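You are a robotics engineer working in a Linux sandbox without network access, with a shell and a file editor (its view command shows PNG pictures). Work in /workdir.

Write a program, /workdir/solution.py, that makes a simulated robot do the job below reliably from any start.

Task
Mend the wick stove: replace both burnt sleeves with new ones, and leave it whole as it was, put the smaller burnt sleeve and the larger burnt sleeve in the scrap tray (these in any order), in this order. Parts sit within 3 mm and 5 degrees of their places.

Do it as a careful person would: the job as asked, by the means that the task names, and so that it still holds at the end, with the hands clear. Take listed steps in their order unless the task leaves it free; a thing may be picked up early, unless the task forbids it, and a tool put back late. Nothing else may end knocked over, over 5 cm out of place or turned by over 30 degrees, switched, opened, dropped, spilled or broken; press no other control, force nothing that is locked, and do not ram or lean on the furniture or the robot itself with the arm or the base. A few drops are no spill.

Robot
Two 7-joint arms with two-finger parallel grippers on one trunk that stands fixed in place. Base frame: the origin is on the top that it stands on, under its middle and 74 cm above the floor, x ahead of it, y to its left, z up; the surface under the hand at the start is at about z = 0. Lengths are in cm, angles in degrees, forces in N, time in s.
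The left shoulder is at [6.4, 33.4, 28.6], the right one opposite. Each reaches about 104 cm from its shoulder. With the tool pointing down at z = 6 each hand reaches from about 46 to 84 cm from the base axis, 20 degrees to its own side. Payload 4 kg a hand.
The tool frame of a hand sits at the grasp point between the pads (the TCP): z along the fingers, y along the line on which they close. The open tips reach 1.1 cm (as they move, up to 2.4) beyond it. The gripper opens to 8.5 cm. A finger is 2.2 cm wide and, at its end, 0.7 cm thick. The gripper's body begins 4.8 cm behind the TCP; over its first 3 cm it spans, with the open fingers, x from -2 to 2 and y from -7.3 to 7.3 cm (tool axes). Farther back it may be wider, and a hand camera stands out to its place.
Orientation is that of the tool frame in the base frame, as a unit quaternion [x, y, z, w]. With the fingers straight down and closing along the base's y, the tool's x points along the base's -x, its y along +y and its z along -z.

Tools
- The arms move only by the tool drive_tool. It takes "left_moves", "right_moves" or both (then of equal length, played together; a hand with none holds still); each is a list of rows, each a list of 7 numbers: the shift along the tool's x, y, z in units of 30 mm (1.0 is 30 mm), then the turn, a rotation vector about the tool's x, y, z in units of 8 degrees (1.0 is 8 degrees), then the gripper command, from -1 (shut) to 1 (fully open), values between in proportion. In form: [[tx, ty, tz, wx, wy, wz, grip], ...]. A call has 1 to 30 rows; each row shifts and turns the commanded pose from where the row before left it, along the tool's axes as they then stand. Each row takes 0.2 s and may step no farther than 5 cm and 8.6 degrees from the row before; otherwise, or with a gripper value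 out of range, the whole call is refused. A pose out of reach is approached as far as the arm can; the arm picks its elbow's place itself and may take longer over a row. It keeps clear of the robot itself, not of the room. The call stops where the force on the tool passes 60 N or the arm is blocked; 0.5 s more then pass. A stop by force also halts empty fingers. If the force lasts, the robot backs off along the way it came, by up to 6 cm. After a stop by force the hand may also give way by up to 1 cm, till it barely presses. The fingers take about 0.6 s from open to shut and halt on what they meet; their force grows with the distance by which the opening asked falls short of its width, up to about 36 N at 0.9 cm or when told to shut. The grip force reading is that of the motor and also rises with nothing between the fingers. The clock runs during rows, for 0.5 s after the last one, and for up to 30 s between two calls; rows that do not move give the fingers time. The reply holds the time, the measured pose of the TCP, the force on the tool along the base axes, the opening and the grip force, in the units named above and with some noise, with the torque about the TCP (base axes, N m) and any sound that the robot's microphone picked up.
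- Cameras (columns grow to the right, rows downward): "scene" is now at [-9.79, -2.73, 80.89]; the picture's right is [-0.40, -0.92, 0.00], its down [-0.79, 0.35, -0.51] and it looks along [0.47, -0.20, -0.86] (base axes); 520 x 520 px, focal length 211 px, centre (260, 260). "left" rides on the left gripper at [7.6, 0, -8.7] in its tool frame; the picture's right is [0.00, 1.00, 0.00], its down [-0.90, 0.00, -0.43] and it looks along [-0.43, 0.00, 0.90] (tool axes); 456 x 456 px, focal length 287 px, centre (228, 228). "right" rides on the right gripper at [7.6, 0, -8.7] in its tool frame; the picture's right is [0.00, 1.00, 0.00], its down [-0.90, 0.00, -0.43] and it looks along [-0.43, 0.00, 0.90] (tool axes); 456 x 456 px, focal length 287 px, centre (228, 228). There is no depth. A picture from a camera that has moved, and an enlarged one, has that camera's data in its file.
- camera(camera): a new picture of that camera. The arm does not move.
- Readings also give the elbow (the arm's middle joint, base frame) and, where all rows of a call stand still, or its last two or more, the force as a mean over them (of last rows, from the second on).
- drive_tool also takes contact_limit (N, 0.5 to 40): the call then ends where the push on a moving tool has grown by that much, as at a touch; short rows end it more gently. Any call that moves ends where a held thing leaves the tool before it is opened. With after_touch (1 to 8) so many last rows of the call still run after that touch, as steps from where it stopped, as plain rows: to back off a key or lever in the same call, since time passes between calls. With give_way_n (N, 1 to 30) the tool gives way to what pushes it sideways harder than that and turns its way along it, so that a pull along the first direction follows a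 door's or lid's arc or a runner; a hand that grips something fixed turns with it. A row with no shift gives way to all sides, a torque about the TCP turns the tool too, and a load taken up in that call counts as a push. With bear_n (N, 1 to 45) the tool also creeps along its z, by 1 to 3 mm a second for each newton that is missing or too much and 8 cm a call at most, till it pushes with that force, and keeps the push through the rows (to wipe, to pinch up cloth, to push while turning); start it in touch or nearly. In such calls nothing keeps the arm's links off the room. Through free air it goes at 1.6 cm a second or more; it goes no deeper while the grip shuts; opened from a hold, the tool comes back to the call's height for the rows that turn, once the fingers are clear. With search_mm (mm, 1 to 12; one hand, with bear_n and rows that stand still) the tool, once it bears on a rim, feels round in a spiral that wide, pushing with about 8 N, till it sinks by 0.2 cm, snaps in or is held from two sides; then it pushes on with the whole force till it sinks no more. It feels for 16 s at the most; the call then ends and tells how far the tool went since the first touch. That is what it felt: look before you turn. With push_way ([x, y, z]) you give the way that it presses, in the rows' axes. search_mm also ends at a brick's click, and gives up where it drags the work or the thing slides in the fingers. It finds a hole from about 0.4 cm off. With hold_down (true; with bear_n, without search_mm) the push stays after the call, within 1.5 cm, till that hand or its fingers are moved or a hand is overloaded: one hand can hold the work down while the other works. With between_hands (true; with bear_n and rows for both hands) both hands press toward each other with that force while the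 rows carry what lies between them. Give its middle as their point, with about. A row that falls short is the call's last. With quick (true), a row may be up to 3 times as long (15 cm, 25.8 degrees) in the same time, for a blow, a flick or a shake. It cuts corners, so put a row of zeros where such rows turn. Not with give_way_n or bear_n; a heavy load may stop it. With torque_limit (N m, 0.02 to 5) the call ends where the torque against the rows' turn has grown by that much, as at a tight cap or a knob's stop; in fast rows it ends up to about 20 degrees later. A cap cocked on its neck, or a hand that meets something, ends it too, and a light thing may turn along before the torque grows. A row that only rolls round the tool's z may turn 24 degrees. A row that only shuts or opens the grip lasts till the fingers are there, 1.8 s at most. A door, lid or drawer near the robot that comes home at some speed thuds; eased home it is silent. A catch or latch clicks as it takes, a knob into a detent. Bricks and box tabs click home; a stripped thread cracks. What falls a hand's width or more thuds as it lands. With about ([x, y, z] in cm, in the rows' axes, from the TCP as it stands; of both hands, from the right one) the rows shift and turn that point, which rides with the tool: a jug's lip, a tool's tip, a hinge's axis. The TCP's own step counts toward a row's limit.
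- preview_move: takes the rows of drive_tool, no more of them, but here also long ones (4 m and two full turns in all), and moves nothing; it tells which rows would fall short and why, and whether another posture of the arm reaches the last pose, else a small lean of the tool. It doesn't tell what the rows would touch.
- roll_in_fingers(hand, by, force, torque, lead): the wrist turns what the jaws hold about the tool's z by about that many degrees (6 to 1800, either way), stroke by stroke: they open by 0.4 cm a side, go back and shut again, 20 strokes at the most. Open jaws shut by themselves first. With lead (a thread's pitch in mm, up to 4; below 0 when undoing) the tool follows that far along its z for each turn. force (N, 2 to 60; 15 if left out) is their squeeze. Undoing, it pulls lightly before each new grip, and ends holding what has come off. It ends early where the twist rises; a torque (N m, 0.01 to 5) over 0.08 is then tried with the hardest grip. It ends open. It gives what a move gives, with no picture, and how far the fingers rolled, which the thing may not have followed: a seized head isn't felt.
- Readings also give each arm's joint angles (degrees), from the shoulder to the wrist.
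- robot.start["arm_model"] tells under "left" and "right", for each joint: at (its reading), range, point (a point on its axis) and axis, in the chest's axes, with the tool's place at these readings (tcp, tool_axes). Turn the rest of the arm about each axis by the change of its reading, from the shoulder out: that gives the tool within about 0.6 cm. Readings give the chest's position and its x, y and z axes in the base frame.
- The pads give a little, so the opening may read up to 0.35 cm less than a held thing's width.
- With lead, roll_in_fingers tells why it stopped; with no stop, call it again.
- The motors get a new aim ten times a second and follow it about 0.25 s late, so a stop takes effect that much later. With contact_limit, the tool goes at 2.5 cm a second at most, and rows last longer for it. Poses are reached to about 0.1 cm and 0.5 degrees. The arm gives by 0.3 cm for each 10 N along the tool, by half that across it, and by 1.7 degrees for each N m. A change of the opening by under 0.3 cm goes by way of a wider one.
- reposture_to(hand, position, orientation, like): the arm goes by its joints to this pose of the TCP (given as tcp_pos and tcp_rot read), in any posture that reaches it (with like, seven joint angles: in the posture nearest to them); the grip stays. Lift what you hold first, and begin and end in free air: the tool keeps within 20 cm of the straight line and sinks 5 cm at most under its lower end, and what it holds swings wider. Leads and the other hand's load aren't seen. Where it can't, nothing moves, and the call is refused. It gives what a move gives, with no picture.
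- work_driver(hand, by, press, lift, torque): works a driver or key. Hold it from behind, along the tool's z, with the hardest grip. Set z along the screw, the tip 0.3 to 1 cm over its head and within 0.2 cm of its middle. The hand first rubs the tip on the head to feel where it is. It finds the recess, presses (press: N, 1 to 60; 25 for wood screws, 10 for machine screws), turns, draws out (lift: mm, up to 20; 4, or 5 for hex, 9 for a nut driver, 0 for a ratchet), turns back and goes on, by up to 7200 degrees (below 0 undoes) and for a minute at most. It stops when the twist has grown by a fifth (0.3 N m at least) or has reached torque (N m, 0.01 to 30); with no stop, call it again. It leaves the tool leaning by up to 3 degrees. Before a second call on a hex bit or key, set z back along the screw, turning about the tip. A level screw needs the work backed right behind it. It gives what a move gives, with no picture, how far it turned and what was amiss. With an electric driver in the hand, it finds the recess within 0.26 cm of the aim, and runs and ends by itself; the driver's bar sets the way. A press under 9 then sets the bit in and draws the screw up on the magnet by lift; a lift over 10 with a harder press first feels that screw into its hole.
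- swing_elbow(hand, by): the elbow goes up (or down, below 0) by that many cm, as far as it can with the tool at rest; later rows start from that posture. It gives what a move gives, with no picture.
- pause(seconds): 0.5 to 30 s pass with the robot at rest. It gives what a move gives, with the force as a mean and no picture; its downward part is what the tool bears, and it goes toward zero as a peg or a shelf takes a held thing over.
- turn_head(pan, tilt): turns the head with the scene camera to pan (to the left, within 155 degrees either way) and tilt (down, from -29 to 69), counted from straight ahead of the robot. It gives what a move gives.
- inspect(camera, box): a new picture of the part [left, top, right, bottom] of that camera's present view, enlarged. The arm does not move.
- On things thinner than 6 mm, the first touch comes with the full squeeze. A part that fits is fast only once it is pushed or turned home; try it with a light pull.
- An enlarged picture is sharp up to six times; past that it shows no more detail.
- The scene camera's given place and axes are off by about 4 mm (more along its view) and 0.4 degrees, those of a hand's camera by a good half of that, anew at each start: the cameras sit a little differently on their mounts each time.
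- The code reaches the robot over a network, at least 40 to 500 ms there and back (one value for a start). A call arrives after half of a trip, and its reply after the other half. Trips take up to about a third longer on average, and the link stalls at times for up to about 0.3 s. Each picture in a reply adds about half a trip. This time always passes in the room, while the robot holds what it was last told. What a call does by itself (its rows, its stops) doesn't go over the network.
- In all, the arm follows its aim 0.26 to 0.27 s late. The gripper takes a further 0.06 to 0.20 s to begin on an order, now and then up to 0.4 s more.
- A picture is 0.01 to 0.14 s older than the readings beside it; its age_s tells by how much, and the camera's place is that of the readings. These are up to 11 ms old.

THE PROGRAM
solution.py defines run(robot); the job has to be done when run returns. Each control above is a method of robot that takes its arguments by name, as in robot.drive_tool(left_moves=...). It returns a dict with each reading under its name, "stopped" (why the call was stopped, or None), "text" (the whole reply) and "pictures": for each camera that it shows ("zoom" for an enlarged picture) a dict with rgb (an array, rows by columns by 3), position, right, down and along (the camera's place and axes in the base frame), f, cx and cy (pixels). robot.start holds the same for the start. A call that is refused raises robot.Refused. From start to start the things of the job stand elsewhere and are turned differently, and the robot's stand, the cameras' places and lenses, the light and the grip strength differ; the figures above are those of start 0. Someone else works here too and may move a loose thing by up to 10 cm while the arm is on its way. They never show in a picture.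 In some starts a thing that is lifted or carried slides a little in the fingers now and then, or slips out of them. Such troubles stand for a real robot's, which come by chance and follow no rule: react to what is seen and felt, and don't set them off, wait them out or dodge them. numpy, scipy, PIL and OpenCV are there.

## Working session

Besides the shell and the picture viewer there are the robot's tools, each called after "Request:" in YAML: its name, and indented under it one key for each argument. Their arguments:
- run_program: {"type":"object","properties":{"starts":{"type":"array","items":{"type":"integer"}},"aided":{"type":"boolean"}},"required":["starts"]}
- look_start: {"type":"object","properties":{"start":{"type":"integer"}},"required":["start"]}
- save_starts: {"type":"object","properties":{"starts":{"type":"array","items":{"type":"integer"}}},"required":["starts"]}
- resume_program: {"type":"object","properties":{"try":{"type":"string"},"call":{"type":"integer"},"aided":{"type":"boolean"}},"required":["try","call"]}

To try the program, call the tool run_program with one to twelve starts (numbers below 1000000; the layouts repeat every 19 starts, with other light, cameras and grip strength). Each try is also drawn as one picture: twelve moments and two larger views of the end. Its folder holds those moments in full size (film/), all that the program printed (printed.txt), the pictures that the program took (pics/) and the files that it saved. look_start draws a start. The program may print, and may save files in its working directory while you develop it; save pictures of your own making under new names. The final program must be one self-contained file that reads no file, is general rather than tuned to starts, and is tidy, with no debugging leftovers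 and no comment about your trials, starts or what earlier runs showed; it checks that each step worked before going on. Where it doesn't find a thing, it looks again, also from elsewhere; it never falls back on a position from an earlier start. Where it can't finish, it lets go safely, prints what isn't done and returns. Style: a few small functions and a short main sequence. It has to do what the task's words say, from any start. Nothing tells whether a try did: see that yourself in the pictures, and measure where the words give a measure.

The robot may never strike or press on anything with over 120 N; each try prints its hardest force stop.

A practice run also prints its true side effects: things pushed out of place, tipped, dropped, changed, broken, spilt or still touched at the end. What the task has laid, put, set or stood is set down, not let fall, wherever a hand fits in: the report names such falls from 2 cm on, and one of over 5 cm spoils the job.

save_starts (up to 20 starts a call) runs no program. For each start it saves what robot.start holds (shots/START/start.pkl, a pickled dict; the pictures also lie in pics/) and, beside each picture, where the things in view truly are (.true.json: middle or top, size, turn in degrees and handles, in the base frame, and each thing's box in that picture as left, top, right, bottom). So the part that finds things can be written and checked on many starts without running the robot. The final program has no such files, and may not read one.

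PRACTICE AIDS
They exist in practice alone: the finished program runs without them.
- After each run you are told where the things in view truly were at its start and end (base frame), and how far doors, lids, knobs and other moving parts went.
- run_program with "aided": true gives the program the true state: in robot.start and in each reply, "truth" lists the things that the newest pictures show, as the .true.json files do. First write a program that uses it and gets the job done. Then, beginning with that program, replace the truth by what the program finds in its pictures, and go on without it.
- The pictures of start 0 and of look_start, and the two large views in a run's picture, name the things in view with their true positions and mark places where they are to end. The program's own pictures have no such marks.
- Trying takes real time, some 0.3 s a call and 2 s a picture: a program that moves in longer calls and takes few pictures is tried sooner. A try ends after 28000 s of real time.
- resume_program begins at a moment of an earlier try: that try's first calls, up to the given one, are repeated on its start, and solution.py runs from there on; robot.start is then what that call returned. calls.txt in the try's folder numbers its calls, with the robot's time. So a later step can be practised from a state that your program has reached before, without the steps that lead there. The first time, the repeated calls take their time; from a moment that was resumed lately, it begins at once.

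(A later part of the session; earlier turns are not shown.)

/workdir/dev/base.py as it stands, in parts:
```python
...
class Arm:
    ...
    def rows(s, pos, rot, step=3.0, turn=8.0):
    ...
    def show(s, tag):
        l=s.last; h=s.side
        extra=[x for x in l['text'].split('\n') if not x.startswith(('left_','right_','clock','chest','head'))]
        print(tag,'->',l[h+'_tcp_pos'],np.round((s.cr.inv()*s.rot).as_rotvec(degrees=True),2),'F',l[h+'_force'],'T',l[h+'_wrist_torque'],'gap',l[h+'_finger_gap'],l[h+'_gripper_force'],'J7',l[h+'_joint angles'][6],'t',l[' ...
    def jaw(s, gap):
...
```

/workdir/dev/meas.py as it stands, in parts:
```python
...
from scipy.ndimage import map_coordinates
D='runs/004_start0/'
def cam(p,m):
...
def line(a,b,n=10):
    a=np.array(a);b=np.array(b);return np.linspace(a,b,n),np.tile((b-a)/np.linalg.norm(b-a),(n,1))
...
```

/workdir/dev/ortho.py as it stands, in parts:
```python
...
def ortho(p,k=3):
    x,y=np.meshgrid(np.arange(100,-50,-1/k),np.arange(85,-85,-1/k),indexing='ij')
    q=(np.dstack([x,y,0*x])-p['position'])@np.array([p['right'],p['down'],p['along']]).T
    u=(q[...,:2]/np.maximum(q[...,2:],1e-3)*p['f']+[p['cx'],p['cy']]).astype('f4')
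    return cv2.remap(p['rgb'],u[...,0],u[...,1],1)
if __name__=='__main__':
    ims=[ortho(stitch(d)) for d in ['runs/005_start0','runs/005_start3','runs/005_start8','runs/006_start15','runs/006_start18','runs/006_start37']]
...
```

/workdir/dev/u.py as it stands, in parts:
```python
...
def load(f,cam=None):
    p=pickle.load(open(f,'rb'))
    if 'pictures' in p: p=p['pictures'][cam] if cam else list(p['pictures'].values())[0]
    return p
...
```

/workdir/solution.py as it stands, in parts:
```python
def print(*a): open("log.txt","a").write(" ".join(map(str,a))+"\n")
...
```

View /tmp/a.png

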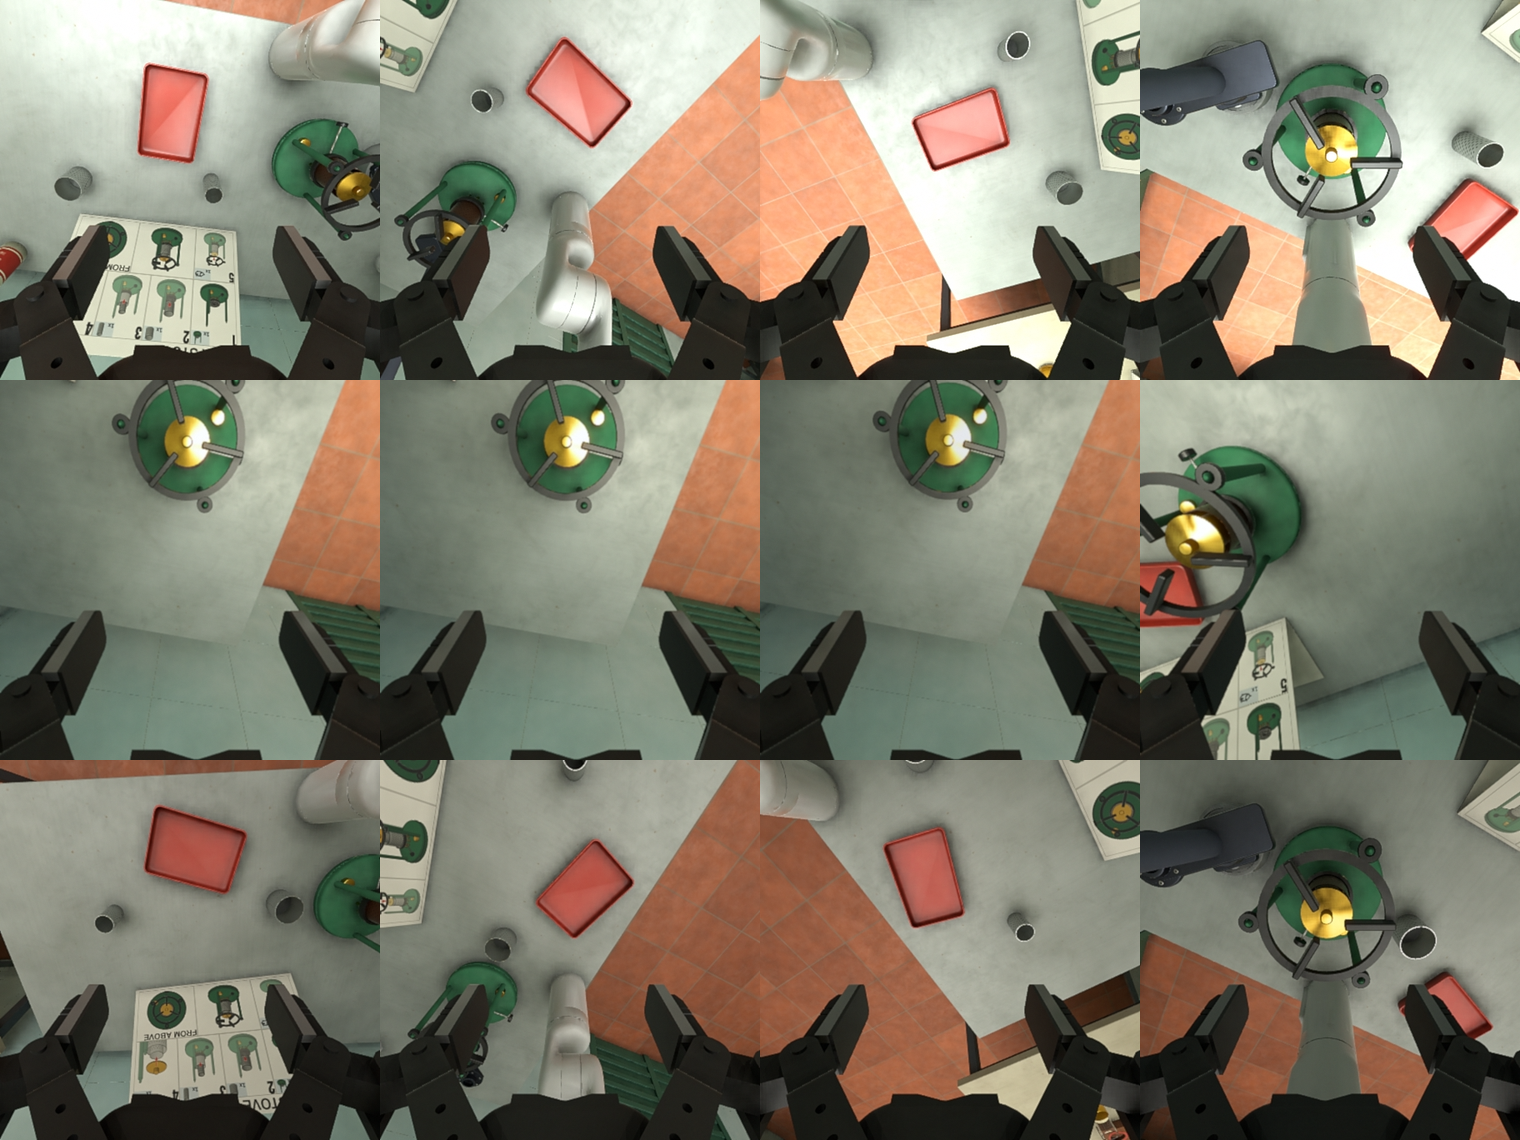

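```bash
cd /workdir; cut -c1-420 runs/006_start18/log.txt
```

```text
go [29.15 -5.43 52.  ] -> [28.92, -5.28, 52.03] [-0.11 -0.11  0.  ] F [0.4, 0.1, -0.4] T [0.01, -0.01, -0.01] gap 8.51 0.0 J7 129.6 t 2.3 ["right joints allow a turn about the tool's z of: [310.0, -50.0]"]
[10.92, -27.88, 70.2]
go [43.41 45.29 46.  ] -> [43.3, 45.26, 44.39] [ 0.07 -0.09 20.7 ] F [-0.9, 0.0, -0.9] T [0.0, 0.0, -0.01] gap 8.51 0.0 J7 -175.4 t 7.5 ['left hand out of reach, approached as far as the arm can: row 8 (row 8: joint 6, 7 at its end (1 is at the shoulder); short by 0.4 cm and 5.0 degrees)', "left joints allow a turn about the tool's z of: [360.0, 0.0]"]
go [43.41 45.29 46.  ] -> [43.15, 45.37, 44.29] [  0.    -0.   140.19] F [-0.2, -0.4, 0.1] T [-0.02, -0.03, 0.01] gap 8.51 0.2 J7 -175.6 t 9.1 ['left hand out of reach, approached as far as the arm can: row 1 (row 1: joint 6, 7 at its end (1 is at the shoulder); short by 0.2 cm and 7.0 degrees)', "left joints allow a turn about the tool's z of: [360.0, 0.0]"]
go [43.41 45.29 46.  ] -> [43.14, 45.36, 44.28] [-6.0000e-02 -5.3000e-01 -1.0032e+02] F [0.9, 0.0, 1.0] T [0.0, 0.0, 0.0] gap 8.51 0.0 J7 -175.9 t 10.7 ['left hand out of reach, approached as far as the arm can: row 1 (row 1: joint 6, 7 at its end (1 is at the shoulder); short by 0.1 cm and 8.0 degrees)', "left joints allow a turn about the tool's z of: [360.0, 0.0]"]
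go [41.16 41.4  42.  ] -> [47.54, 43.94, 40.25] [ 1.0000e-01  2.7000e-01 -1.0027e+02] F [0.0, -0.7, -0.8] T [0.03, -0.01, 0.0] gap 8.51 0.0 J7 -76.3 t 15.3 ["left joints allow a turn about the tool's z of: [270.0, -120.0]"]
go [38.9 37.5 34. ] -> [51.8, 42.35, 32.22] [  -0.17    0.51 -100.35] F [0.5, 0.0, -0.2] T [-0.01, 0.02, -0.04] gap 8.51 0.0 J7 -71.8 t 17.5 ["left joints allow a turn about the tool's z of: [270.0, -130.0]"]
{'stopped': None, 'text': 'every row is in reach', 'every row is in reach': '', 'pictures': {}}
{'stopped': None, 'text': 'every row is in reach', 'every row is in reach': '', 'pictures': {}}
```

```bash
cd /workdir; cat > dev/p1.py <<'E'
"""Mend the wick stove: take it apart, fit the new sleeves, rebuild it, scrap the burnt ones.

Things are found by matching their outlines to the edges in the pictures.
Lengths are in cm, angles in degrees; a pose is a 4 x 4 matrix in the base frame.
"""
from dataclasses import dataclass
from itertools import product

import cv2
import numpy as np
from numpy.linalg import inv, norm
from scipy import ndimage
from scipy.spatial.transform import Rotation

UP = np.array([0.0, 0.0, 1.0])


class Mishap(Exception):
    """A step did not work."""


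# ---------------------------------------------------------------- poses

def pose(x=0.0, y=0.0, z=0.0, yaw=0.0, pitch=0.0, roll=0.0):
    out = np.eye(4)
    out[:3, :3] = Rotation.from_euler("ZYX", [yaw, pitch, roll], degrees=True).as_matrix()
    out[:3, 3] = x, y, z
    return out


def moved(frame, by):
    out = frame.copy()
    out[:3, 3] += by
    return out


def carry(frame, points):
    """Points given in a frame (or in each of a stack of frames), in the base frame."""
    return np.asarray(points) @ np.swapaxes(frame[..., :3, :3], -1, -2) + frame[..., None, :3, 3]


def heading(vector):
    return np.degrees(np.arctan2(vector[1], vector[0]))


def wrap(angle, period=360.0):
    return (angle + period / 2) % period - period / 2


def tilt(frame):
    return np.degrees(np.arccos(np.clip(frame[2, 2], -1, 1)))


def spokes(angles):
    angles = np.radians(angles)
    return np.stack([np.cos(angles), np.sin(angles), 0 * angles], -1)


# ---------------------------------------------------------------- shapes

def edges(point, tangent, face_a, face_b, smooth=0.0):
    """Edge samples: place, direction, the normals of both faces, and whether only a contour."""
    return np.stack(np.broadcast_arrays(point, tangent, face_a, face_b, smooth), -2).reshape(-1, 5, 3)


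def rim(radius, z, up=1, out=1, at=0.0):
    """A round edge between a flat face (up or down) and a wall (facing out or in)."""
    angles = np.linspace(0, 360, int(12 + 12 * radius), endpoint=False)
    return edges(at + radius * spokes(angles) + z * UP, spokes(angles + 90), up * UP, out * spokes(angles))


def flank(radius, low, high, at=0.0, spacing=0.45):
    angles = np.arange(0.0, 360, 10)[:, None]
    points = at + radius * spokes(angles) + np.arange(low + 0.2, high, spacing)[:, None] * UP
    return edges(points, UP, spokes(angles - 5), spokes(angles + 5), 1.0)


def ridges(angle, start, end, half_width, z, up=1, out=1):
    """The two long edges of a level bar."""
    along, across = spokes(angle), np.array([[1], [-1]]) * spokes(angle + 90)
    points = np.arange(start, end, 0.5)[:, None, None] * along + half_width * across + z * UP
    return edges(points, along, up * UP, out * across)


@dataclass(eq=False)
class Shape:
    """A kind of thing; its origin is the middle of its foot."""
    edges: np.ndarray
    radius: float
    height: float
    period: float = 0.0        # turn after which it looks the same, 0 if round
    seat: float = 0.0          # height of its foot in the whole stove
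    grip: tuple = (0.0, 0.0)   # where the TCP goes: out from the axis, up from the foot
    width: float = 0.0         # what the fingers close on


def sleeve(radius, height):
    lines = [rim(radius, height), rim(radius - 0.12, height, out=0), flank(radius, 0, height),
             rim(radius, 0, up=-1), rim(radius - 0.12, 0, up=-1, out=0)]
    return Shape(np.vstack(lines), radius, height, seat=8.5, grip=(0, height - 2.0), width=2 * radius)


def pan_support():
    lines = []
    for z, up in ((0.8, 1), (0.0, -1)):
        lines += [rim(6.9, z, up), rim(6.0, z, up, out=-1)] + [rim(1.05, z, up, at=post) for post in POSTS]
    lines += [rim(0.48, 0.8, out=0, at=post) for post in POSTS]
    for angle in (0, 120, 240):
        lines += [ridges(angle, 2.2, 6.6, 0.4, 1.95), ridges(angle, 2.2, 5.8, 0.4, 0.85, up=-1)]
    return Shape(np.vstack(lines), 8.9, 2.0, period=120, seat=19.6, grip=(3.1, 2.7), width=0.8)


def flame_spreader():
    lines = [rim(2.9, 0.95), rim(2.9, 0.7, up=-1), rim(0.6, 2.7), flank(0.7, 1.4, 2.6)]
    return Shape(np.vstack(lines), 2.9, 2.7, seat=16.2, grip=(0, 4.0), width=1.4)


def stove_body():
    lines = [rim(9.1, 2.6), rim(3.72, 9.05), rim(3.27, 9.05, out=-1)]
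    for post in POSTS:
        lines += [flank(0.6, 5, 19.6, at=post, spacing=0.9), rim(0.6, 19.6, at=post)]
    return Shape(np.vstack(lines), 9.6, 21.6, period=120)


def scrap_tray():
    lines = [ridges(0, -8, 8.1, 6.5, 2.6), ridges(90, -5, 5.1, 9.5, 2.6)]
    return Shape(np.vstack(lines), 11.0, 2.6, period=180)


POSTS = 7.8 * spokes(np.array([60.0, 180.0, 300.0]))
SMALL, LARGE = sleeve(2.0, 8.4), sleeve(3.0, 6.8)
SUPPORT, SPREADER, BODY, TRAY = pan_support(), flame_spreader(), stove_body(), scrap_tray()


# ---------------------------------------------------------------- pictures

class View:
    """A picture with its camera's pose, its edges, and the part that the robot does not hide."""

    def __init__(self, picture, mount, solids):
        given = np.eye(4)
        given[:3] = np.column_stack([picture[key] for key in ("right", "down", "along", "position")])
        self.frame = given @ mount
        self.f, self.centre = picture["f"], np.array([picture["cx"], picture["cy"]]) - 0.5
        self.rgb = picture["rgb"].astype(np.float32)
        tone = cv2.GaussianBlur(np.sqrt(self.rgb + 8), (0, 0), 0.9)
        gx, gy = cv2.Scharr(tone, -1, 1, 0) / 32, cv2.Scharr(tone, -1, 0, 1) / 32
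        # Edge direction (as a doubled angle) and edge energy.
        self.tensor = np.dstack([(gx * gx - gy * gy).sum(2), (2 * gx * gy).sum(2), (gx * gx + gy * gy).sum(2)])
        self.grain = 6 * np.median(self.tensor[..., 2]) + 0.004
        self.slant = self.tensor[..., :2] / (self.tensor[..., 2:] + self.grain)
        self.open = np.zeros(self.rgb.shape[:2], np.uint8)
        self.open[2:-2, 2:-2] = 1
        for solid in solids:
            self.open[self.cover(solid)] = 0

    def project(self, points):
        local = (points - self.frame[:3, 3]) @ self.frame[:3, :3]
        return local[..., :2] / np.maximum(local[..., 2:], 0.5) * self.f + self.centre

    def pixel_size(self, point):
        return max((point - self.frame[:3, 3]) @ self.frame[:3, 2], 5.0) / self.f

    def cover(self, points):
        """The pixels inside the hull of some points."""
        mask = np.zeros_like(self.open)
        points = points[(points - self.frame[:3, 3]) @ self.frame[:3, 2] > 0.5]
        if len(points):
            cv2.fillConvexPoly(mask, cv2.convexHull(np.rint(self.project(points)).astype(np.int32)), 1)
        return mask > 0

    def outline(self, shape, place):
        """The shape's edge samples that face the camera, as two ends of short strokes."""
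        point, tangent, face_a, face_b, smooth = shape.edges.transpose(1, 0, 2)
        sight = (inv(place) @ self.frame)[:3, 3] - point
        a, b = (sight * face_a).sum(1) > 0, (sight * face_b).sum(1) > 0
        shown = np.where(smooth[:, 0] > 0, a ^ b, a | b)
        return point[shown], (point + 0.02 * tangent)[shown]

    def strokes(self, outline, places):
        """Pixels and unit normals of an outline."""
        start, end = (self.project(carry(places, points)) for points in outline)
        way = (end - start) / (norm(end - start, axis=-1, keepdims=True) + 1e-9)
        return start, way[..., ::-1] * [1, -1]

    def agreement(self, shape, places):
        """How well the picture's edges follow the shape (0 to 1), for each of some similar poses."""
        pixels, normals = self.strokes(self.outline(shape, places[len(places) // 2]), places)
        seen = sample(self.open, pixels, cv2.INTER_NEAREST)
        along = np.maximum((sample(self.slant, pixels) * doubled(normals)).sum(-1), 0)
        return (along ** 2 * seen).sum(-1) / np.maximum(seen.sum(-1), 0.6 * seen.shape[-1])

    def nearest_edges(self, outline, place, reach):
        """For each outline sample: the edge found within reach pixels, its normal and its weight."""
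        pixels, normals = self.strokes(outline, place)
        steps = np.arange(-reach, reach + 0.1, 0.2)
        probes = pixels[:, None] + steps[:, None] * normals[:, None]
        tensor = sample(self.tensor, probes, cv2.INTER_CUBIC)
        power = np.maximum((tensor[..., :2] * doubled(normals)[:, None]).sum(-1), 0)
        peaks = (power == ndimage.maximum_filter1d(power, 9, mode="nearest")) & (power > 0.6 * tensor[..., 2])
        peaks[:, [0, -1]] = False
        power = power * peaks * sample(self.open, probes, cv2.INTER_NEAREST)
        trust = power / (power + 2 * self.grain)
        best = np.arange(len(pixels)), np.argmax(trust * power ** 0.12 * np.exp(-(steps / reach) ** 2), 1)
        return probes[best], normals, trust[best]

    def tint(self, shape, place):
        """Red over green and green over blue inside the outline, as logarithms."""
        inside = self.cover(carry(place, self.outline(shape, place)[0])) & (self.open > 0)
        return np.median(-np.diff(np.log(self.rgb[inside] + 6)), 0) if inside.any() else np.full(2, np.nan)


def sample(image, pixels, method=cv2.INTER_LINEAR):
    return cv2.remap(image, np.clip(pixels, -9, 9999).astype(np.float32), None, method)


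def doubled(normals):
    x, y = normals[..., 0], normals[..., 1]
    return np.stack([x * x - y * y, 2 * x * y], -1)


def fit(views, shape, model, spread):
    """The numbers x that lay the shape on each view's edges; model(x) gives its pose for each view."""
    spread = np.asarray(spread, float)
    x = np.zeros(len(spread))
    for reach in (7, 5, 3.5, 2.5, 2):
        outlines = [view.outline(shape, place) for view, place in zip(views, model(x * spread))]
        found = [view.nearest_edges(outline, place, reach)
                 for view, outline, place in zip(views, outlines, model(x * spread))]
        targets, normals, trust = (np.concatenate(column) for column in zip(*found))

        def misses(y):
            pixels = [view.project(carry(place, outline[0]))
                      for view, outline, place in zip(views, outlines, model(y * spread))]
            return ((np.vstack(pixels) - targets) * normals).sum(1)

        miss, step = misses(x), 0 * x
        slope = np.column_stack([(misses(x + 1e-3 * unit) - miss) / 1e-3 for unit in np.eye(len(x))])
        for _ in range(6):
            weighted = slope.T * trust / (1 + ((miss + slope @ step) / (0.3 * reach)) ** 2)
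            step = -np.linalg.solve(weighted @ slope + np.eye(len(x)), weighted @ miss + x)
        x = x + step
    return x * spread


def refine(view, shape, place, loose=False):
    """The pose fitted to the picture, and its agreement: along the table, or (loose) every way."""
    middle = pose(*carry(place, [shape.height / 2 * UP])[0])
    spread = [1, 1, 0.5 * loose, 5, 4 * loose, 4 * loose]

    def model(x):
        return [middle @ pose(*x) @ inv(middle) @ place]

    places = np.array(model(fit([view], shape, model, spread)))
    return view.agreement(shape, places)[0], places[0]


def scan(view, shape, place, radius, keep=4):
    """The likeliest poses of a shape that is shifted along the table by up to radius."""
    step = 2.5 * view.pixel_size(place[:3, 3] + shape.height / 2 * UP)
    patch = np.array([moved(place, [x * step, y * step, 0]) for x, y in product(range(-5, 6), repeat=2)])
    count = int(radius / (11 * step) + 0.5)
    hits = []
    for shift in 11 * step * np.array(list(product(range(-count, count + 1), range(-count, count + 1), [0]))):
        pixel = view.project(place[:3, 3] + shift + shape.height / 2 * UP)
        if norm(shift) < radius + 8 * step and 0 < pixel.min() and pixel.max() < len(view.rgb):
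            places = patch.copy()
            places[:, :3, 3] += shift
            scores = view.agreement(shape, places)
            hits.append((scores.max(), places[scores.argmax()]))
    return sorted(hits, key=lambda hit: -hit[0])[:keep]
E
cat > dev/solids.py <<'E'
def finger_reach(gap):
    """How far the finger tips stand out beyond the TCP."""
    return np.sqrt(5.7 ** 2 - (gap / 2 - 0.6) ** 2) - 3.3


def gripper_solids(gap):
    """Corner points of the fingers, their links and the palm, in the tool frame."""
    tip, inner = finger_reach(gap), gap / 2
    profiles = [(1.25, [(inner - 0.05, tip + 0.15), (inner + 0.9, tip + 0.15), (inner + 1.9, tip - 3.0),
                        (inner + 1.9, tip - 6.0), (inner - 0.05, tip - 6.0)]),
                (2.1, [(inner + 0.2, tip - 3.8), (inner + 2.6, tip - 3.8), (inner + 3.4, tip - 6.0),
                       (7.4, -6.5), (0.6, -6.5)]),
                (3.2, [(0, -5.6), (4, -5.6), (4, -7), (0, -7)])]
    return [np.array([(x, side * y, z) for x in (-half, half) for y, z in corners])
            for half, corners in profiles for side in (1, -1)]


def tool_pose(reading, side):
    out = pose(*reading[side + "_tcp_pos"])
    out[:3, :3] = Rotation.from_quat(reading[side + "_tcp_rot"]).as_matrix()
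    return out
E
cat > dev/t1.py <<'E'
import sys,glob,time,pickle; sys.path.insert(0,'dev')
exec(open('dev/p1.py').read()); exec(open('dev/solids.py').read())
def V(f,mount=np.eye(4),side='right'):
    p=pickle.load(open(f,'rb')); l=p['last']
    v=View(p,mount,[carry(tool_pose(l,side),s) for s in gripper_solids(l[side+'_finger_gap'])]); v.p=p; return v
def draw(v,items,k=1.0,text=''):
    im=(255*(v.rgb/255)**.7).astype('u1'); im[cv2.morphologyEx(v.open,cv2.MORPH_GRADIENT,np.ones((2,2)))>0]=(0,160,255)
    im=cv2.resize(im,None,fx=k,fy=k)
    for sh,pl in items:
        for u in v.project(carry(pl,v.outline(sh,pl)[0])): cv2.circle(im,tuple(((u+.5)*k*16-8).astype(int)),10,(255,0,255),-1,cv2.LINE_AA,4)
    cv2.putText(im,text,(4,14),0,.45,(255,255,0),1,cv2.LINE_AA)
    return im
def sheet(ims,cols,f='/tmp/a.png'):
    ims=list(ims)+[0*ims[0]]*(-len(ims)%cols)
    cv2.imwrite(f,np.vstack([np.hstack(ims[i:i+cols]) for i in range(0,len(ims),cols)])[...,::-1])
def P(p): return np.round(p[:3,3],2).tolist(),np.round(Rotation.from_matrix(p[:3,:3]).as_euler('ZYX',degrees=True),1).tolist()
if __name__=='__main__':
    D='runs/004_start0/'
    vs=[V(D+n+'.pkl') for n in ['v345z','v105z','v225z','v105h','pre']]
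    g=pose(12,-10.6,19.6,-15)
    model=lambda x:[v.frame@inv(pose(*x[:6]))@inv(v.frame)@g@pose(x[6],x[7],0,x[8]) for v in vs]
    t=time.time();x=fit(vs,SUPPORT,model,[.3,.3,.3,.3,.3,.3,1,1,3]);print(x.round(3),time.time()-t)
    M=pose(*x[:6]); ims=[]
    for n,sh,pl,lo in [('v345z',SUPPORT,g,1),('g2',SUPPORT,moved(g,[0,0,2.6]),1),('spr',BODY,pose(12,-10.6,0,-15),0),('seat',BODY,pose(12,-10.6,0,-15),0),('side',BODY,pose(12,-10.6,0,-15),0),('o2',LARGE,pose(12.1,-10.6,23.6),1),('i2',SMALL,pose(12,-10.6,23),1),('s2',SPREADER,pose(12,-10.6,23.8),1),('itab',TRAY,pose(32.9,-24.7,0,3),0)]:
        v=V(D+n+'.pkl',M); t=time.time(); s,q=refine(v,sh,pl,lo); print(n,round(s,2),P(q),v.tint(sh,q).round(2),round(v.grain,4),round(time.time()-t,2)); ims.append(draw(v,[(sh,q)],1.15))
    sheet(ims,3)
E
python3 dev/t1.py
```

```text
[-0.251 -0.145  0.112  0.098 -0.104 -0.242 -0.004 -0.012 -0.002] 0.3703427314758301
v345z 0.69 ([12.0, -10.61, 19.59], [-15.0, -0.1, 0.0]) [0.01 0.12] 0.0237 0.08
g2 0.56 ([11.93, -10.55, 22.26], [-15.1, 0.3, -0.1]) [0.01 0.13] 0.0259 0.06
spr 0.53 ([11.98, -10.63, 0.0], [-15.1, 0.0, 0.0]) [-0.05  0.36] 0.0237 0.03
seat 0.65 ([11.99, -10.63, 0.0], [-15.1, 0.0, 0.0]) [-0.33  0.32] 0.0231 0.03
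side 0.47 ([11.96, -10.58, 0.0], [-15.1, 0.0, 0.0]) [-0.13  0.24] 0.0247 0.02
o2 0.78 ([12.13, -10.61, 23.65], [1.6, -0.1, 0.1]) [0.31 0.29] 0.0274 0.02
i2 0.73 ([12.01, -10.74, 22.87], [0.7, -1.3, -0.5]) [0.34 0.28] 0.0282 0.06
s2 0.73 ([11.92, -10.64, 23.8], [-0.0, 0.9, 1.9]) [0.29 1.14] 0.0252 0.04
itab 0.81 ([32.9, -24.43, 0.0], [3.2, 0.0, 0.0]) [0.89 0.23] 0.0455 0.04
```

View /tmp/a.png

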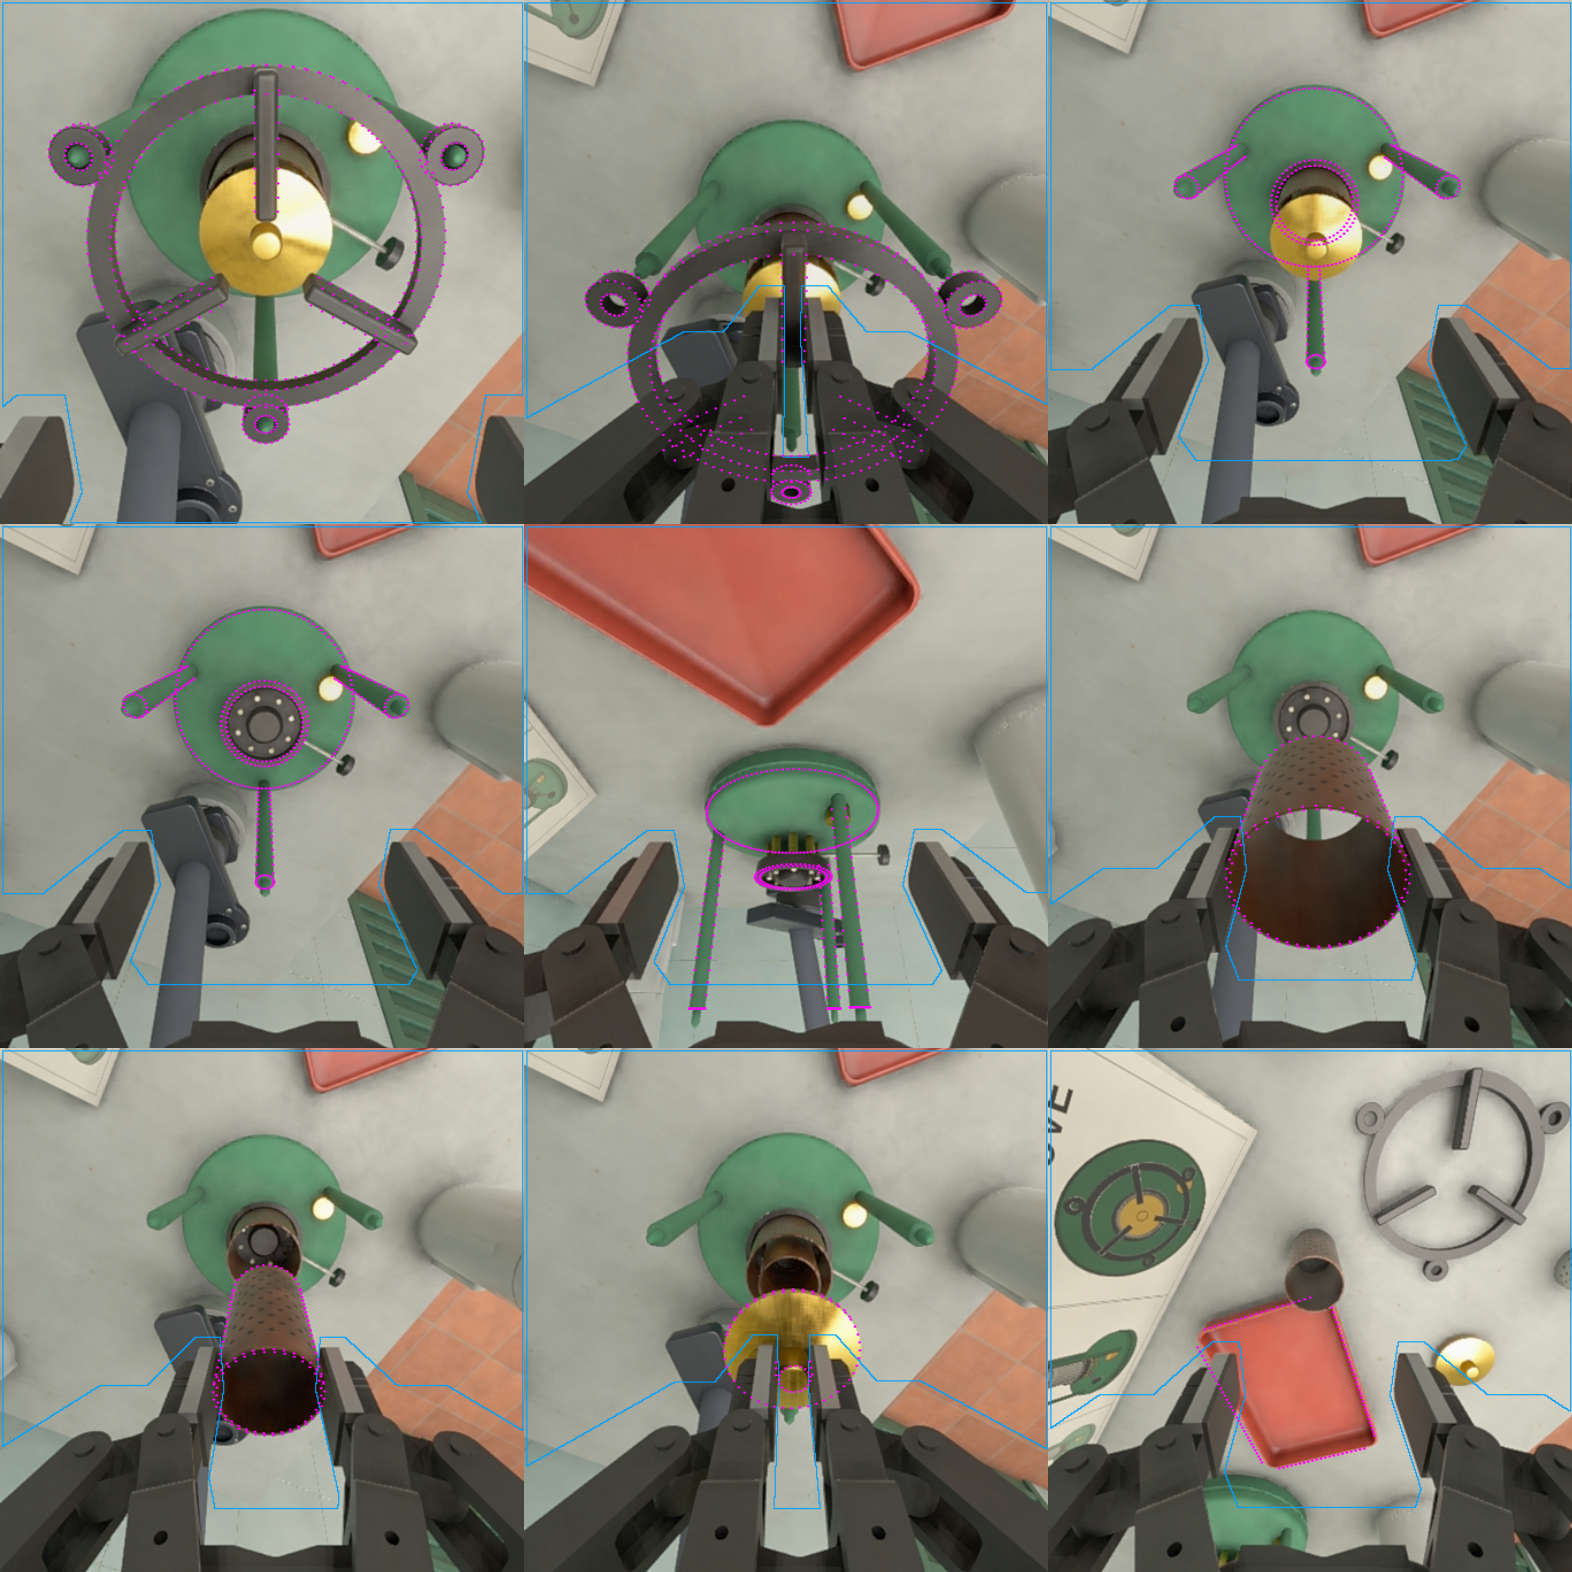

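```bash
cd /workdir; cat > dev/solids.py <<'E'
def finger_reach(gap):
    """How far the finger tips stand out beyond the TCP."""
    return np.sqrt(5.7 ** 2 - (gap / 2 - 0.6) ** 2) - 3.3


def gripper_solids(gap):
    """Corner points of the fingers, their links and the palm, in the tool frame."""
    tip, pad = finger_reach(gap), gap / 2
    profiles = [(1.15, [(pad, tip), (pad + 0.9, tip), (pad + 1.6, tip - 2.5), (pad + 1.6, tip - 5), (pad, tip - 5)]),
                (1.7, [(pad + 0.3, tip - 4.4), (pad + 2.0, tip - 4.4), (7.2, -7.5), (0.8, -7.5)]),
                (3.0, [(0, -6.0), (3.5, -6.0), (3.5, -7), (0, -7)])]
    return [np.array([(x, side * y, z) for x in (-half, half) for y, z in corners])
            for half, corners in profiles for side in (1, -1)]


def tool_pose(reading, side):
    out = pose(*reading[side + "_tcp_pos"])
    out[:3, :3] = Rotation.from_quat(reading[side + "_tcp_rot"]).as_matrix()
    return out
E
cat > dev/t2.py <<'E'
from t1 import *
import json
for d in sorted(glob.glob('runs/00[56]_start*')):
    s=int(d.split('start')[1]); 
    if s%19==18: continue
    st=pickle.load(open(f'shots/{s}/start.pkl','rb'))
    T=pickle.load(open(d+'/h0.pkl','rb'))['truth']+json.load(open(f'shots/{s}/pics/000_scene.true.json'))['things']
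    tr={'S':[t['centre'] for t in T if t['name']=='new sleeve' and t['size'][0]==4][0],'L':[t['centre'] for t in T if t['name']=='new sleeve' and t['size'][0]==6][0],'T':[t['top'] for t in T if t['name']=='stove scrap'][0],'P':[12,-10.6]}
    vs=[View(st['pictures']['scene'],np.eye(4),[])]+[V(f'{d}/h{i}.pkl') for i in range(3)]
    out=[];t=time.time()
    for k,sh,z,yaws in [('S',SMALL,0,[0]),('L',LARGE,0,[0]),('P',SUPPORT,19.6,[0]),('T',TRAY,0,range(0,180,15))]:
        o=[]
        for v in vs[:1 if k in'PT' else 4]:
            hits=sorted([h for y in yaws for h in scan(v,sh,pose(30,-25,z,y),50,6)],key=lambda h:-h[0])[:6]
            hits=[refine(v,sh,h[1]) for h in hits]
            g=[h[0] for h in hits if norm(h[1][:2,3]-tr[k][:2])<2]; b=[h[0] for h in hits if norm(h[1][:2,3]-tr[k][:2])>=2]
            o.append('%2d/%2d'%(100*max(g+[0]),100*max(b+[0])))
        out.append(k+' '+' '.join(o))
    print('%2d'%s,' | '.join(out),round(time.time()-t,1))
E
python3 dev/t2.py
```

```text
 0 S 84/44 82/61 63/41 67/41 | L 83/52 79/47 62/41 66/39 | P 41/29 | T 82/54 16.2
 1 S 82/46 76/44 66/43  0/41 | L 82/50 68/51 68/40 68/32 | P 47/28 | T 90/83 15.7
 2 S 82/40 60/40 56/48 67/39 | L 71/50 77/42 75/38  0/30 | P 42/27 | T 95/92 19.0
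 3 S 40/52 61/38 67/43 76/41 | L 69/50 72/54 72/44  0/42 | P 41/26 | T 96/ 0 18.7
 4 S 83/54 78/41 52/39 65/45 | L 87/53 78/47  0/44 80/57 | P 52/27 | T 96/52 18.8
 5 S 83/46 75/42 56/48 60/46 | L 77/55 59/55 70/43 62/34 | P 44/24 | T 89/52 16.9
 6 S 79/44 72/44 68/51 64/45 | L 69/56 64/37 66/49 66/50 | P 42/25 | T 91/48 15.8
 7 S 84/46 68/47 71/45 64/39 | L 82/56 73/60 63/35 65/32 | P 50/28 | T 93/53 19.1
 8 S 82/44 69/45 44/49 63/38 | L 63/52 62/53 56/43  0/30 | P 43/32 | T 93/48 16.7
 9 S 82/46 69/40 54/46 56/40 | L 79/57 80/62 59/39 66/49 | P 47/25 | T 93/48 17.0
10 S 64/50 61/40 64/42 72/34 | L 76/54 62/58 72/35 70/47 | P 43/28 | T 89/47 12.9
13 S 83/42 85/57  0/42 70/35 | L 84/43 74/53 71/38 69/42 | P 46/27 | T 92/48 16.3
15 S 83/43 62/41 73/37 59/48 | L 36/40 70/41 67/48 72/42 | P 52/27 | T 87/76 16.8
```

```bash
cd /workdir; cat > dev/p2.py <<'E'


# ---------------------------------------------------------------- the robot

FLIP = np.diag([1.0, -1.0, -1.0, 1.0])   # tool down, with its camera on the side of +x
WRIST = np.array([0, 0, -31.0, 1])
FULL_OPEN = 8.5


def tool_pose(reading, side):
    out = pose(*reading[side + "_tcp_pos"])
    out[:3, :3] = Rotation.from_quat(reading[side + "_tcp_rot"]).as_matrix()
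    return out


def finger_reach(gap):
    """How far the finger tips stand out beyond the TCP."""
    return np.sqrt(5.7 ** 2 - (gap / 2 - 0.6) ** 2) - 3.3


def gripper_solids(gap):
    """Corner points of the fingers, their links and the palm, in the tool frame."""
    tip, pad = finger_reach(gap), gap / 2
    profiles = [(1.15, [(pad, tip), (pad + 0.9, tip), (pad + 1.6, tip - 2.5), (pad + 1.6, tip - 5), (pad, tip - 5)]),
                (1.7, [(pad + 0.3, tip - 4.4), (pad + 2.0, tip - 4.4), (7.2, -7.5), (0.8, -7.5)]),
                (3.0, [(0, -6.0), (3.5, -6.0), (3.5, -7), (0, -7)])]
    return [np.array([(x, side * y, z) for x in (-half, half) for y, z in corners])
            for half, corners in profiles for side in (1, -1)]


def hand_balls(gap):
    """Balls (x, y, z, radius in the tool frame) that fill the fingers, cameras and wrist."""
    paired = [(0, gap / 2 + 0.3, finger_reach(gap) - 1.1, 1.1), (0, gap / 2 + 0.9, -2.5, 1.4),
              (0, 5.3, -6.8, 2.1), (5.5, 3, -16, 2.5)]
    single = [(7.6, 0, -10, 2.5), (0, 0, -11, 4), (0, 0, -17, 4.7), (0, 0, -24, 5), (0, 0, -31, 6)]
    return np.array(single + [(x, side * y, z, r) for x, y, z, r in paired for side in (1, -1)])


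def rows_between(start, end, step, opening):
    """Rows for drive_tool along a straight line."""
    change = inv(start) @ end
    turn = Rotation.from_matrix(change[:3, :3]).as_rotvec(degrees=True)
    count = int(max(norm(change[:3, 3]) / step, norm(turn) / 8)) + 1
    shifts = Rotation.from_rotvec(-np.outer(range(count), turn) / count, degrees=True).apply(change[:3, 3])
    return [[*map(float, np.r_[shift / 3, turn / 8] / count), 2 * opening / FULL_OPEN - 1] for shift in shifts]


class Hand:
    """One arm with its gripper and camera."""

    def __init__(self, robot, side):
        self.robot, self.side, self.reading = robot, side, robot.start
        models = robot.start["arm_model"]
        self.shoulders = {name: np.add(models[name]["point"][1], robot.start["chest position"])
                          for name in ("left", "right")}
        self.shoulder = self.shoulders[side]
        self.roll_sign = -np.sign(np.dot(models[side]["axis"][6], self.pose[:3, 2]))
        self.opening, self.mount = FULL_OPEN, np.eye(4)

    @property
    def pose(self):
        return tool_pose(self.reading, self.side)

    @property
    def gap(self):
        return self.reading[self.side + "_finger_gap"]

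    def drive(self, rows, **limits):
        """Play rows; False if they were cut short."""
        for first in range(0, len(rows), 30):
            self.reading = self.robot.drive_tool(**{self.side + "_moves": rows[first:first + 30]}, **limits)
            if self.reading["stopped"] or "out of reach" in self.reading["text"]:
                return False
        return True

    def move(self, *goals, step=3.2, **limits):
        path = [self.pose, *goals, goals[-1]]
        return self.drive([row for leg in zip(path, path[1:]) for row in rows_between(*leg, step, self.opening)],
                          **limits)

    def settle(self, goal):
        """Go a short way, exactly."""
        for _ in range(3):
            if not self.move(goal, step=1.0) or norm((self.pose - goal)[:3] @ [0, 0, 4, 1]) < 0.08:
                break

    def grip(self, opening):
        self.opening = float(opening)
        self.move(self.pose)

    def bearing(self, place):
        return heading(place[:3, 3] - self.shoulder)

    def roll_to(self, goal):
        """The turn about the vertical that leads to goal, and about where the last joint then stands."""
        joint = self.roll_sign * self.reading[self.side + "_joint angles"][6]
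        joint -= wrap(self.bearing(goal) - self.bearing(self.pose))
        end = wrap(joint + heading(goal[:, 1]) - heading(self.pose[:, 1]))
        return end - joint, end

    def overreach(self, goal):
        """By how much the wrist would be too far from the shoulder (or, below 0, too near)."""
        span = norm((goal @ WRIST)[:3] - self.shoulder)
        return span - np.clip(span, 25.3, 71.0)

    def leaned(self, goal):
        """The pose, leaned about the TCP just enough to be in reach."""
        pivot = pose(*goal[:3, 3], self.bearing(goal))
        for _ in range(20):
            goal = pivot @ pose(pitch=-1.5 * np.sign(self.overreach(goal))) @ inv(pivot) @ goal
        return goal

    def arm_solids(self, camera):
        """Rough hulls of the arms, as far as that camera can see them."""
        ball = np.array([way / norm(way) for way in product((-1.0, 0.0, 1.0), repeat=3) if any(way)])
        for side, shoulder in self.shoulders.items():
            tool = tool_pose(self.reading, side)
            joints = [(*shoulder[:2], 2, 5.5), (*shoulder, 9), (*self.reading[side + "_elbow"], 9)]
            if side == camera:
                yield from (carry(tool, solid) for solid in gripper_solids(self.gap))
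            else:
                joints += [(*(tool @ WRIST)[:3], 7), (*carry(tool, [-4 * UP])[0], 8.5)]
            for link in zip(joints, joints[1:]):
                yield np.vstack([spot[:3] + spot[3] * ball for spot in np.linspace(*link, 8)])

    def picture(self, camera=None):
        camera = camera or self.side
        return self.robot.camera(camera=camera)["pictures"][camera], list(self.arm_solids(camera))

    def look(self):
        return View(*self.picture(), self.mount)

    def overview(self):
        return View(*self.picture("scene"))
E
python3 - <<'E'
s=open('dev/p1.py').read()
s=s.replace("def __init__(self, picture, mount, solids):","def __init__(self, picture, solids, mount=np.eye(4)):")
s+='''

# ---------------------------------------------------------------- the table

CORNER = np.array([-60, -110])
CELLS = np.dstack([*(np.indices((170, 220)) + CORNER[:, None, None]), np.zeros((170, 220))])


def distance_to(mask):
    return ndimage.distance_transform_edt(~mask)


def distance_from(point):
    return norm(CELLS[..., :2] - point[:2], axis=-1)


def footprint(points):
    mask = np.zeros(CELLS.shape[:2], np.uint8)
    cv2.fillConvexPoly(mask, cv2.convexHull(np.rint(points[:, 1::-1] - CORNER[::-1]).astype(np.int32)), 1)
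    return mask > 0


def bare_table(view, likely):
    """The cells that a view shows as bare table: even, and one in colour with the likely cells."""
    pixels = view.project(CELLS)
    tone = np.log(cv2.GaussianBlur(view.rgb, (0, 0), 1.2) + 15)
    rough = cv2.morphologyEx(tone, cv2.MORPH_GRADIENT, np.ones((3, 3))).max(2) > 0.075
    blots, _ = ndimage.label(rough)
    rough &= np.bincount(blots.ravel())[blots] > 40
    even = sample(cv2.erode(view.open * ~rough, np.ones((3, 3))), pixels, cv2.INTER_NEAREST) > 0
    tint = sample(cv2.GaussianBlur(-np.diff(tone), (0, 0), 1.5), pixels)
    grey = even & (abs(tint).max(2) < 0.25)
    if (grey & likely).sum() < 30:
        return np.zeros_like(even)
    bare = grey & (norm(tint - np.median(tint[grey & likely], 0), axis=2) < 0.07)
    pieces, count = ndimage.label(distance_to(~bare) > 1.5)
    support = np.bincount(pieces[likely], minlength=count + 1)
    return bare & ndimage.binary_dilation((pieces > 0) & (support[pieces] >= 15), iterations=2)
'''
open('dev/p1.py','w').write(s)
s=open('dev/t1.py').read()
s=s.replace("solids.py","p2.py").replace("View(p,mount,[carry(tool_pose(l,side),s) for s in gripper_solids(l[side+'_finger_gap'])])","View(p,list(H(side,l).arm_solids(side)),mount)")
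s=s.replace("def V(","""class R0: start=pickle.load(open('shots/0/start.pkl','rb'))
def H(side,l):
    h=Hand(R0,side); h.reading=l; return h
def V(""")
open('dev/t1.py','w').write(s)
E
cat > dev/t3.py <<'E'
from t1 import *
ims=[]
for d in sorted(glob.glob('runs/00[56]_start*')):
    s=int(d.split('start')[1])
    if s==37: continue
    side='left' if s==18 else 'right'; C=np.array([38.9,37.5] if s==18 else [12,-10.6])
    st=pickle.load(open(f'shots/{s}/start.pkl','rb'))
    vs=[View(st['pictures']['scene'],list(H(side,st).arm_solids('scene')))]+[V(f'{d}/{n}.pkl',side=side) for n in ['st','h0','h1','h2']]
    free=np.zeros(CELLS.shape[:2],bool); cnt=0
    for v in vs:
        b=bare_table(v,free|(distance_from(C)<18)); free|=b; cnt=cnt+b
    im=sample(vs[0].rgb,vs[0].project(cv2.resize(CELLS,None,fx=2,fy=2))).astype('u1'); c=cv2.resize(cnt.astype('u1'),None,fx=2,fy=2,interpolation=0)
    im[c>0]=im[c>0]*.5+np.array([0,0,127]); im[c==1,0]+=90
    ims.append(im[::-1,::-1][20:310,60:390])
sheet(ims,5)
E
python3 dev/t3.py
```

```text
(no output)
```

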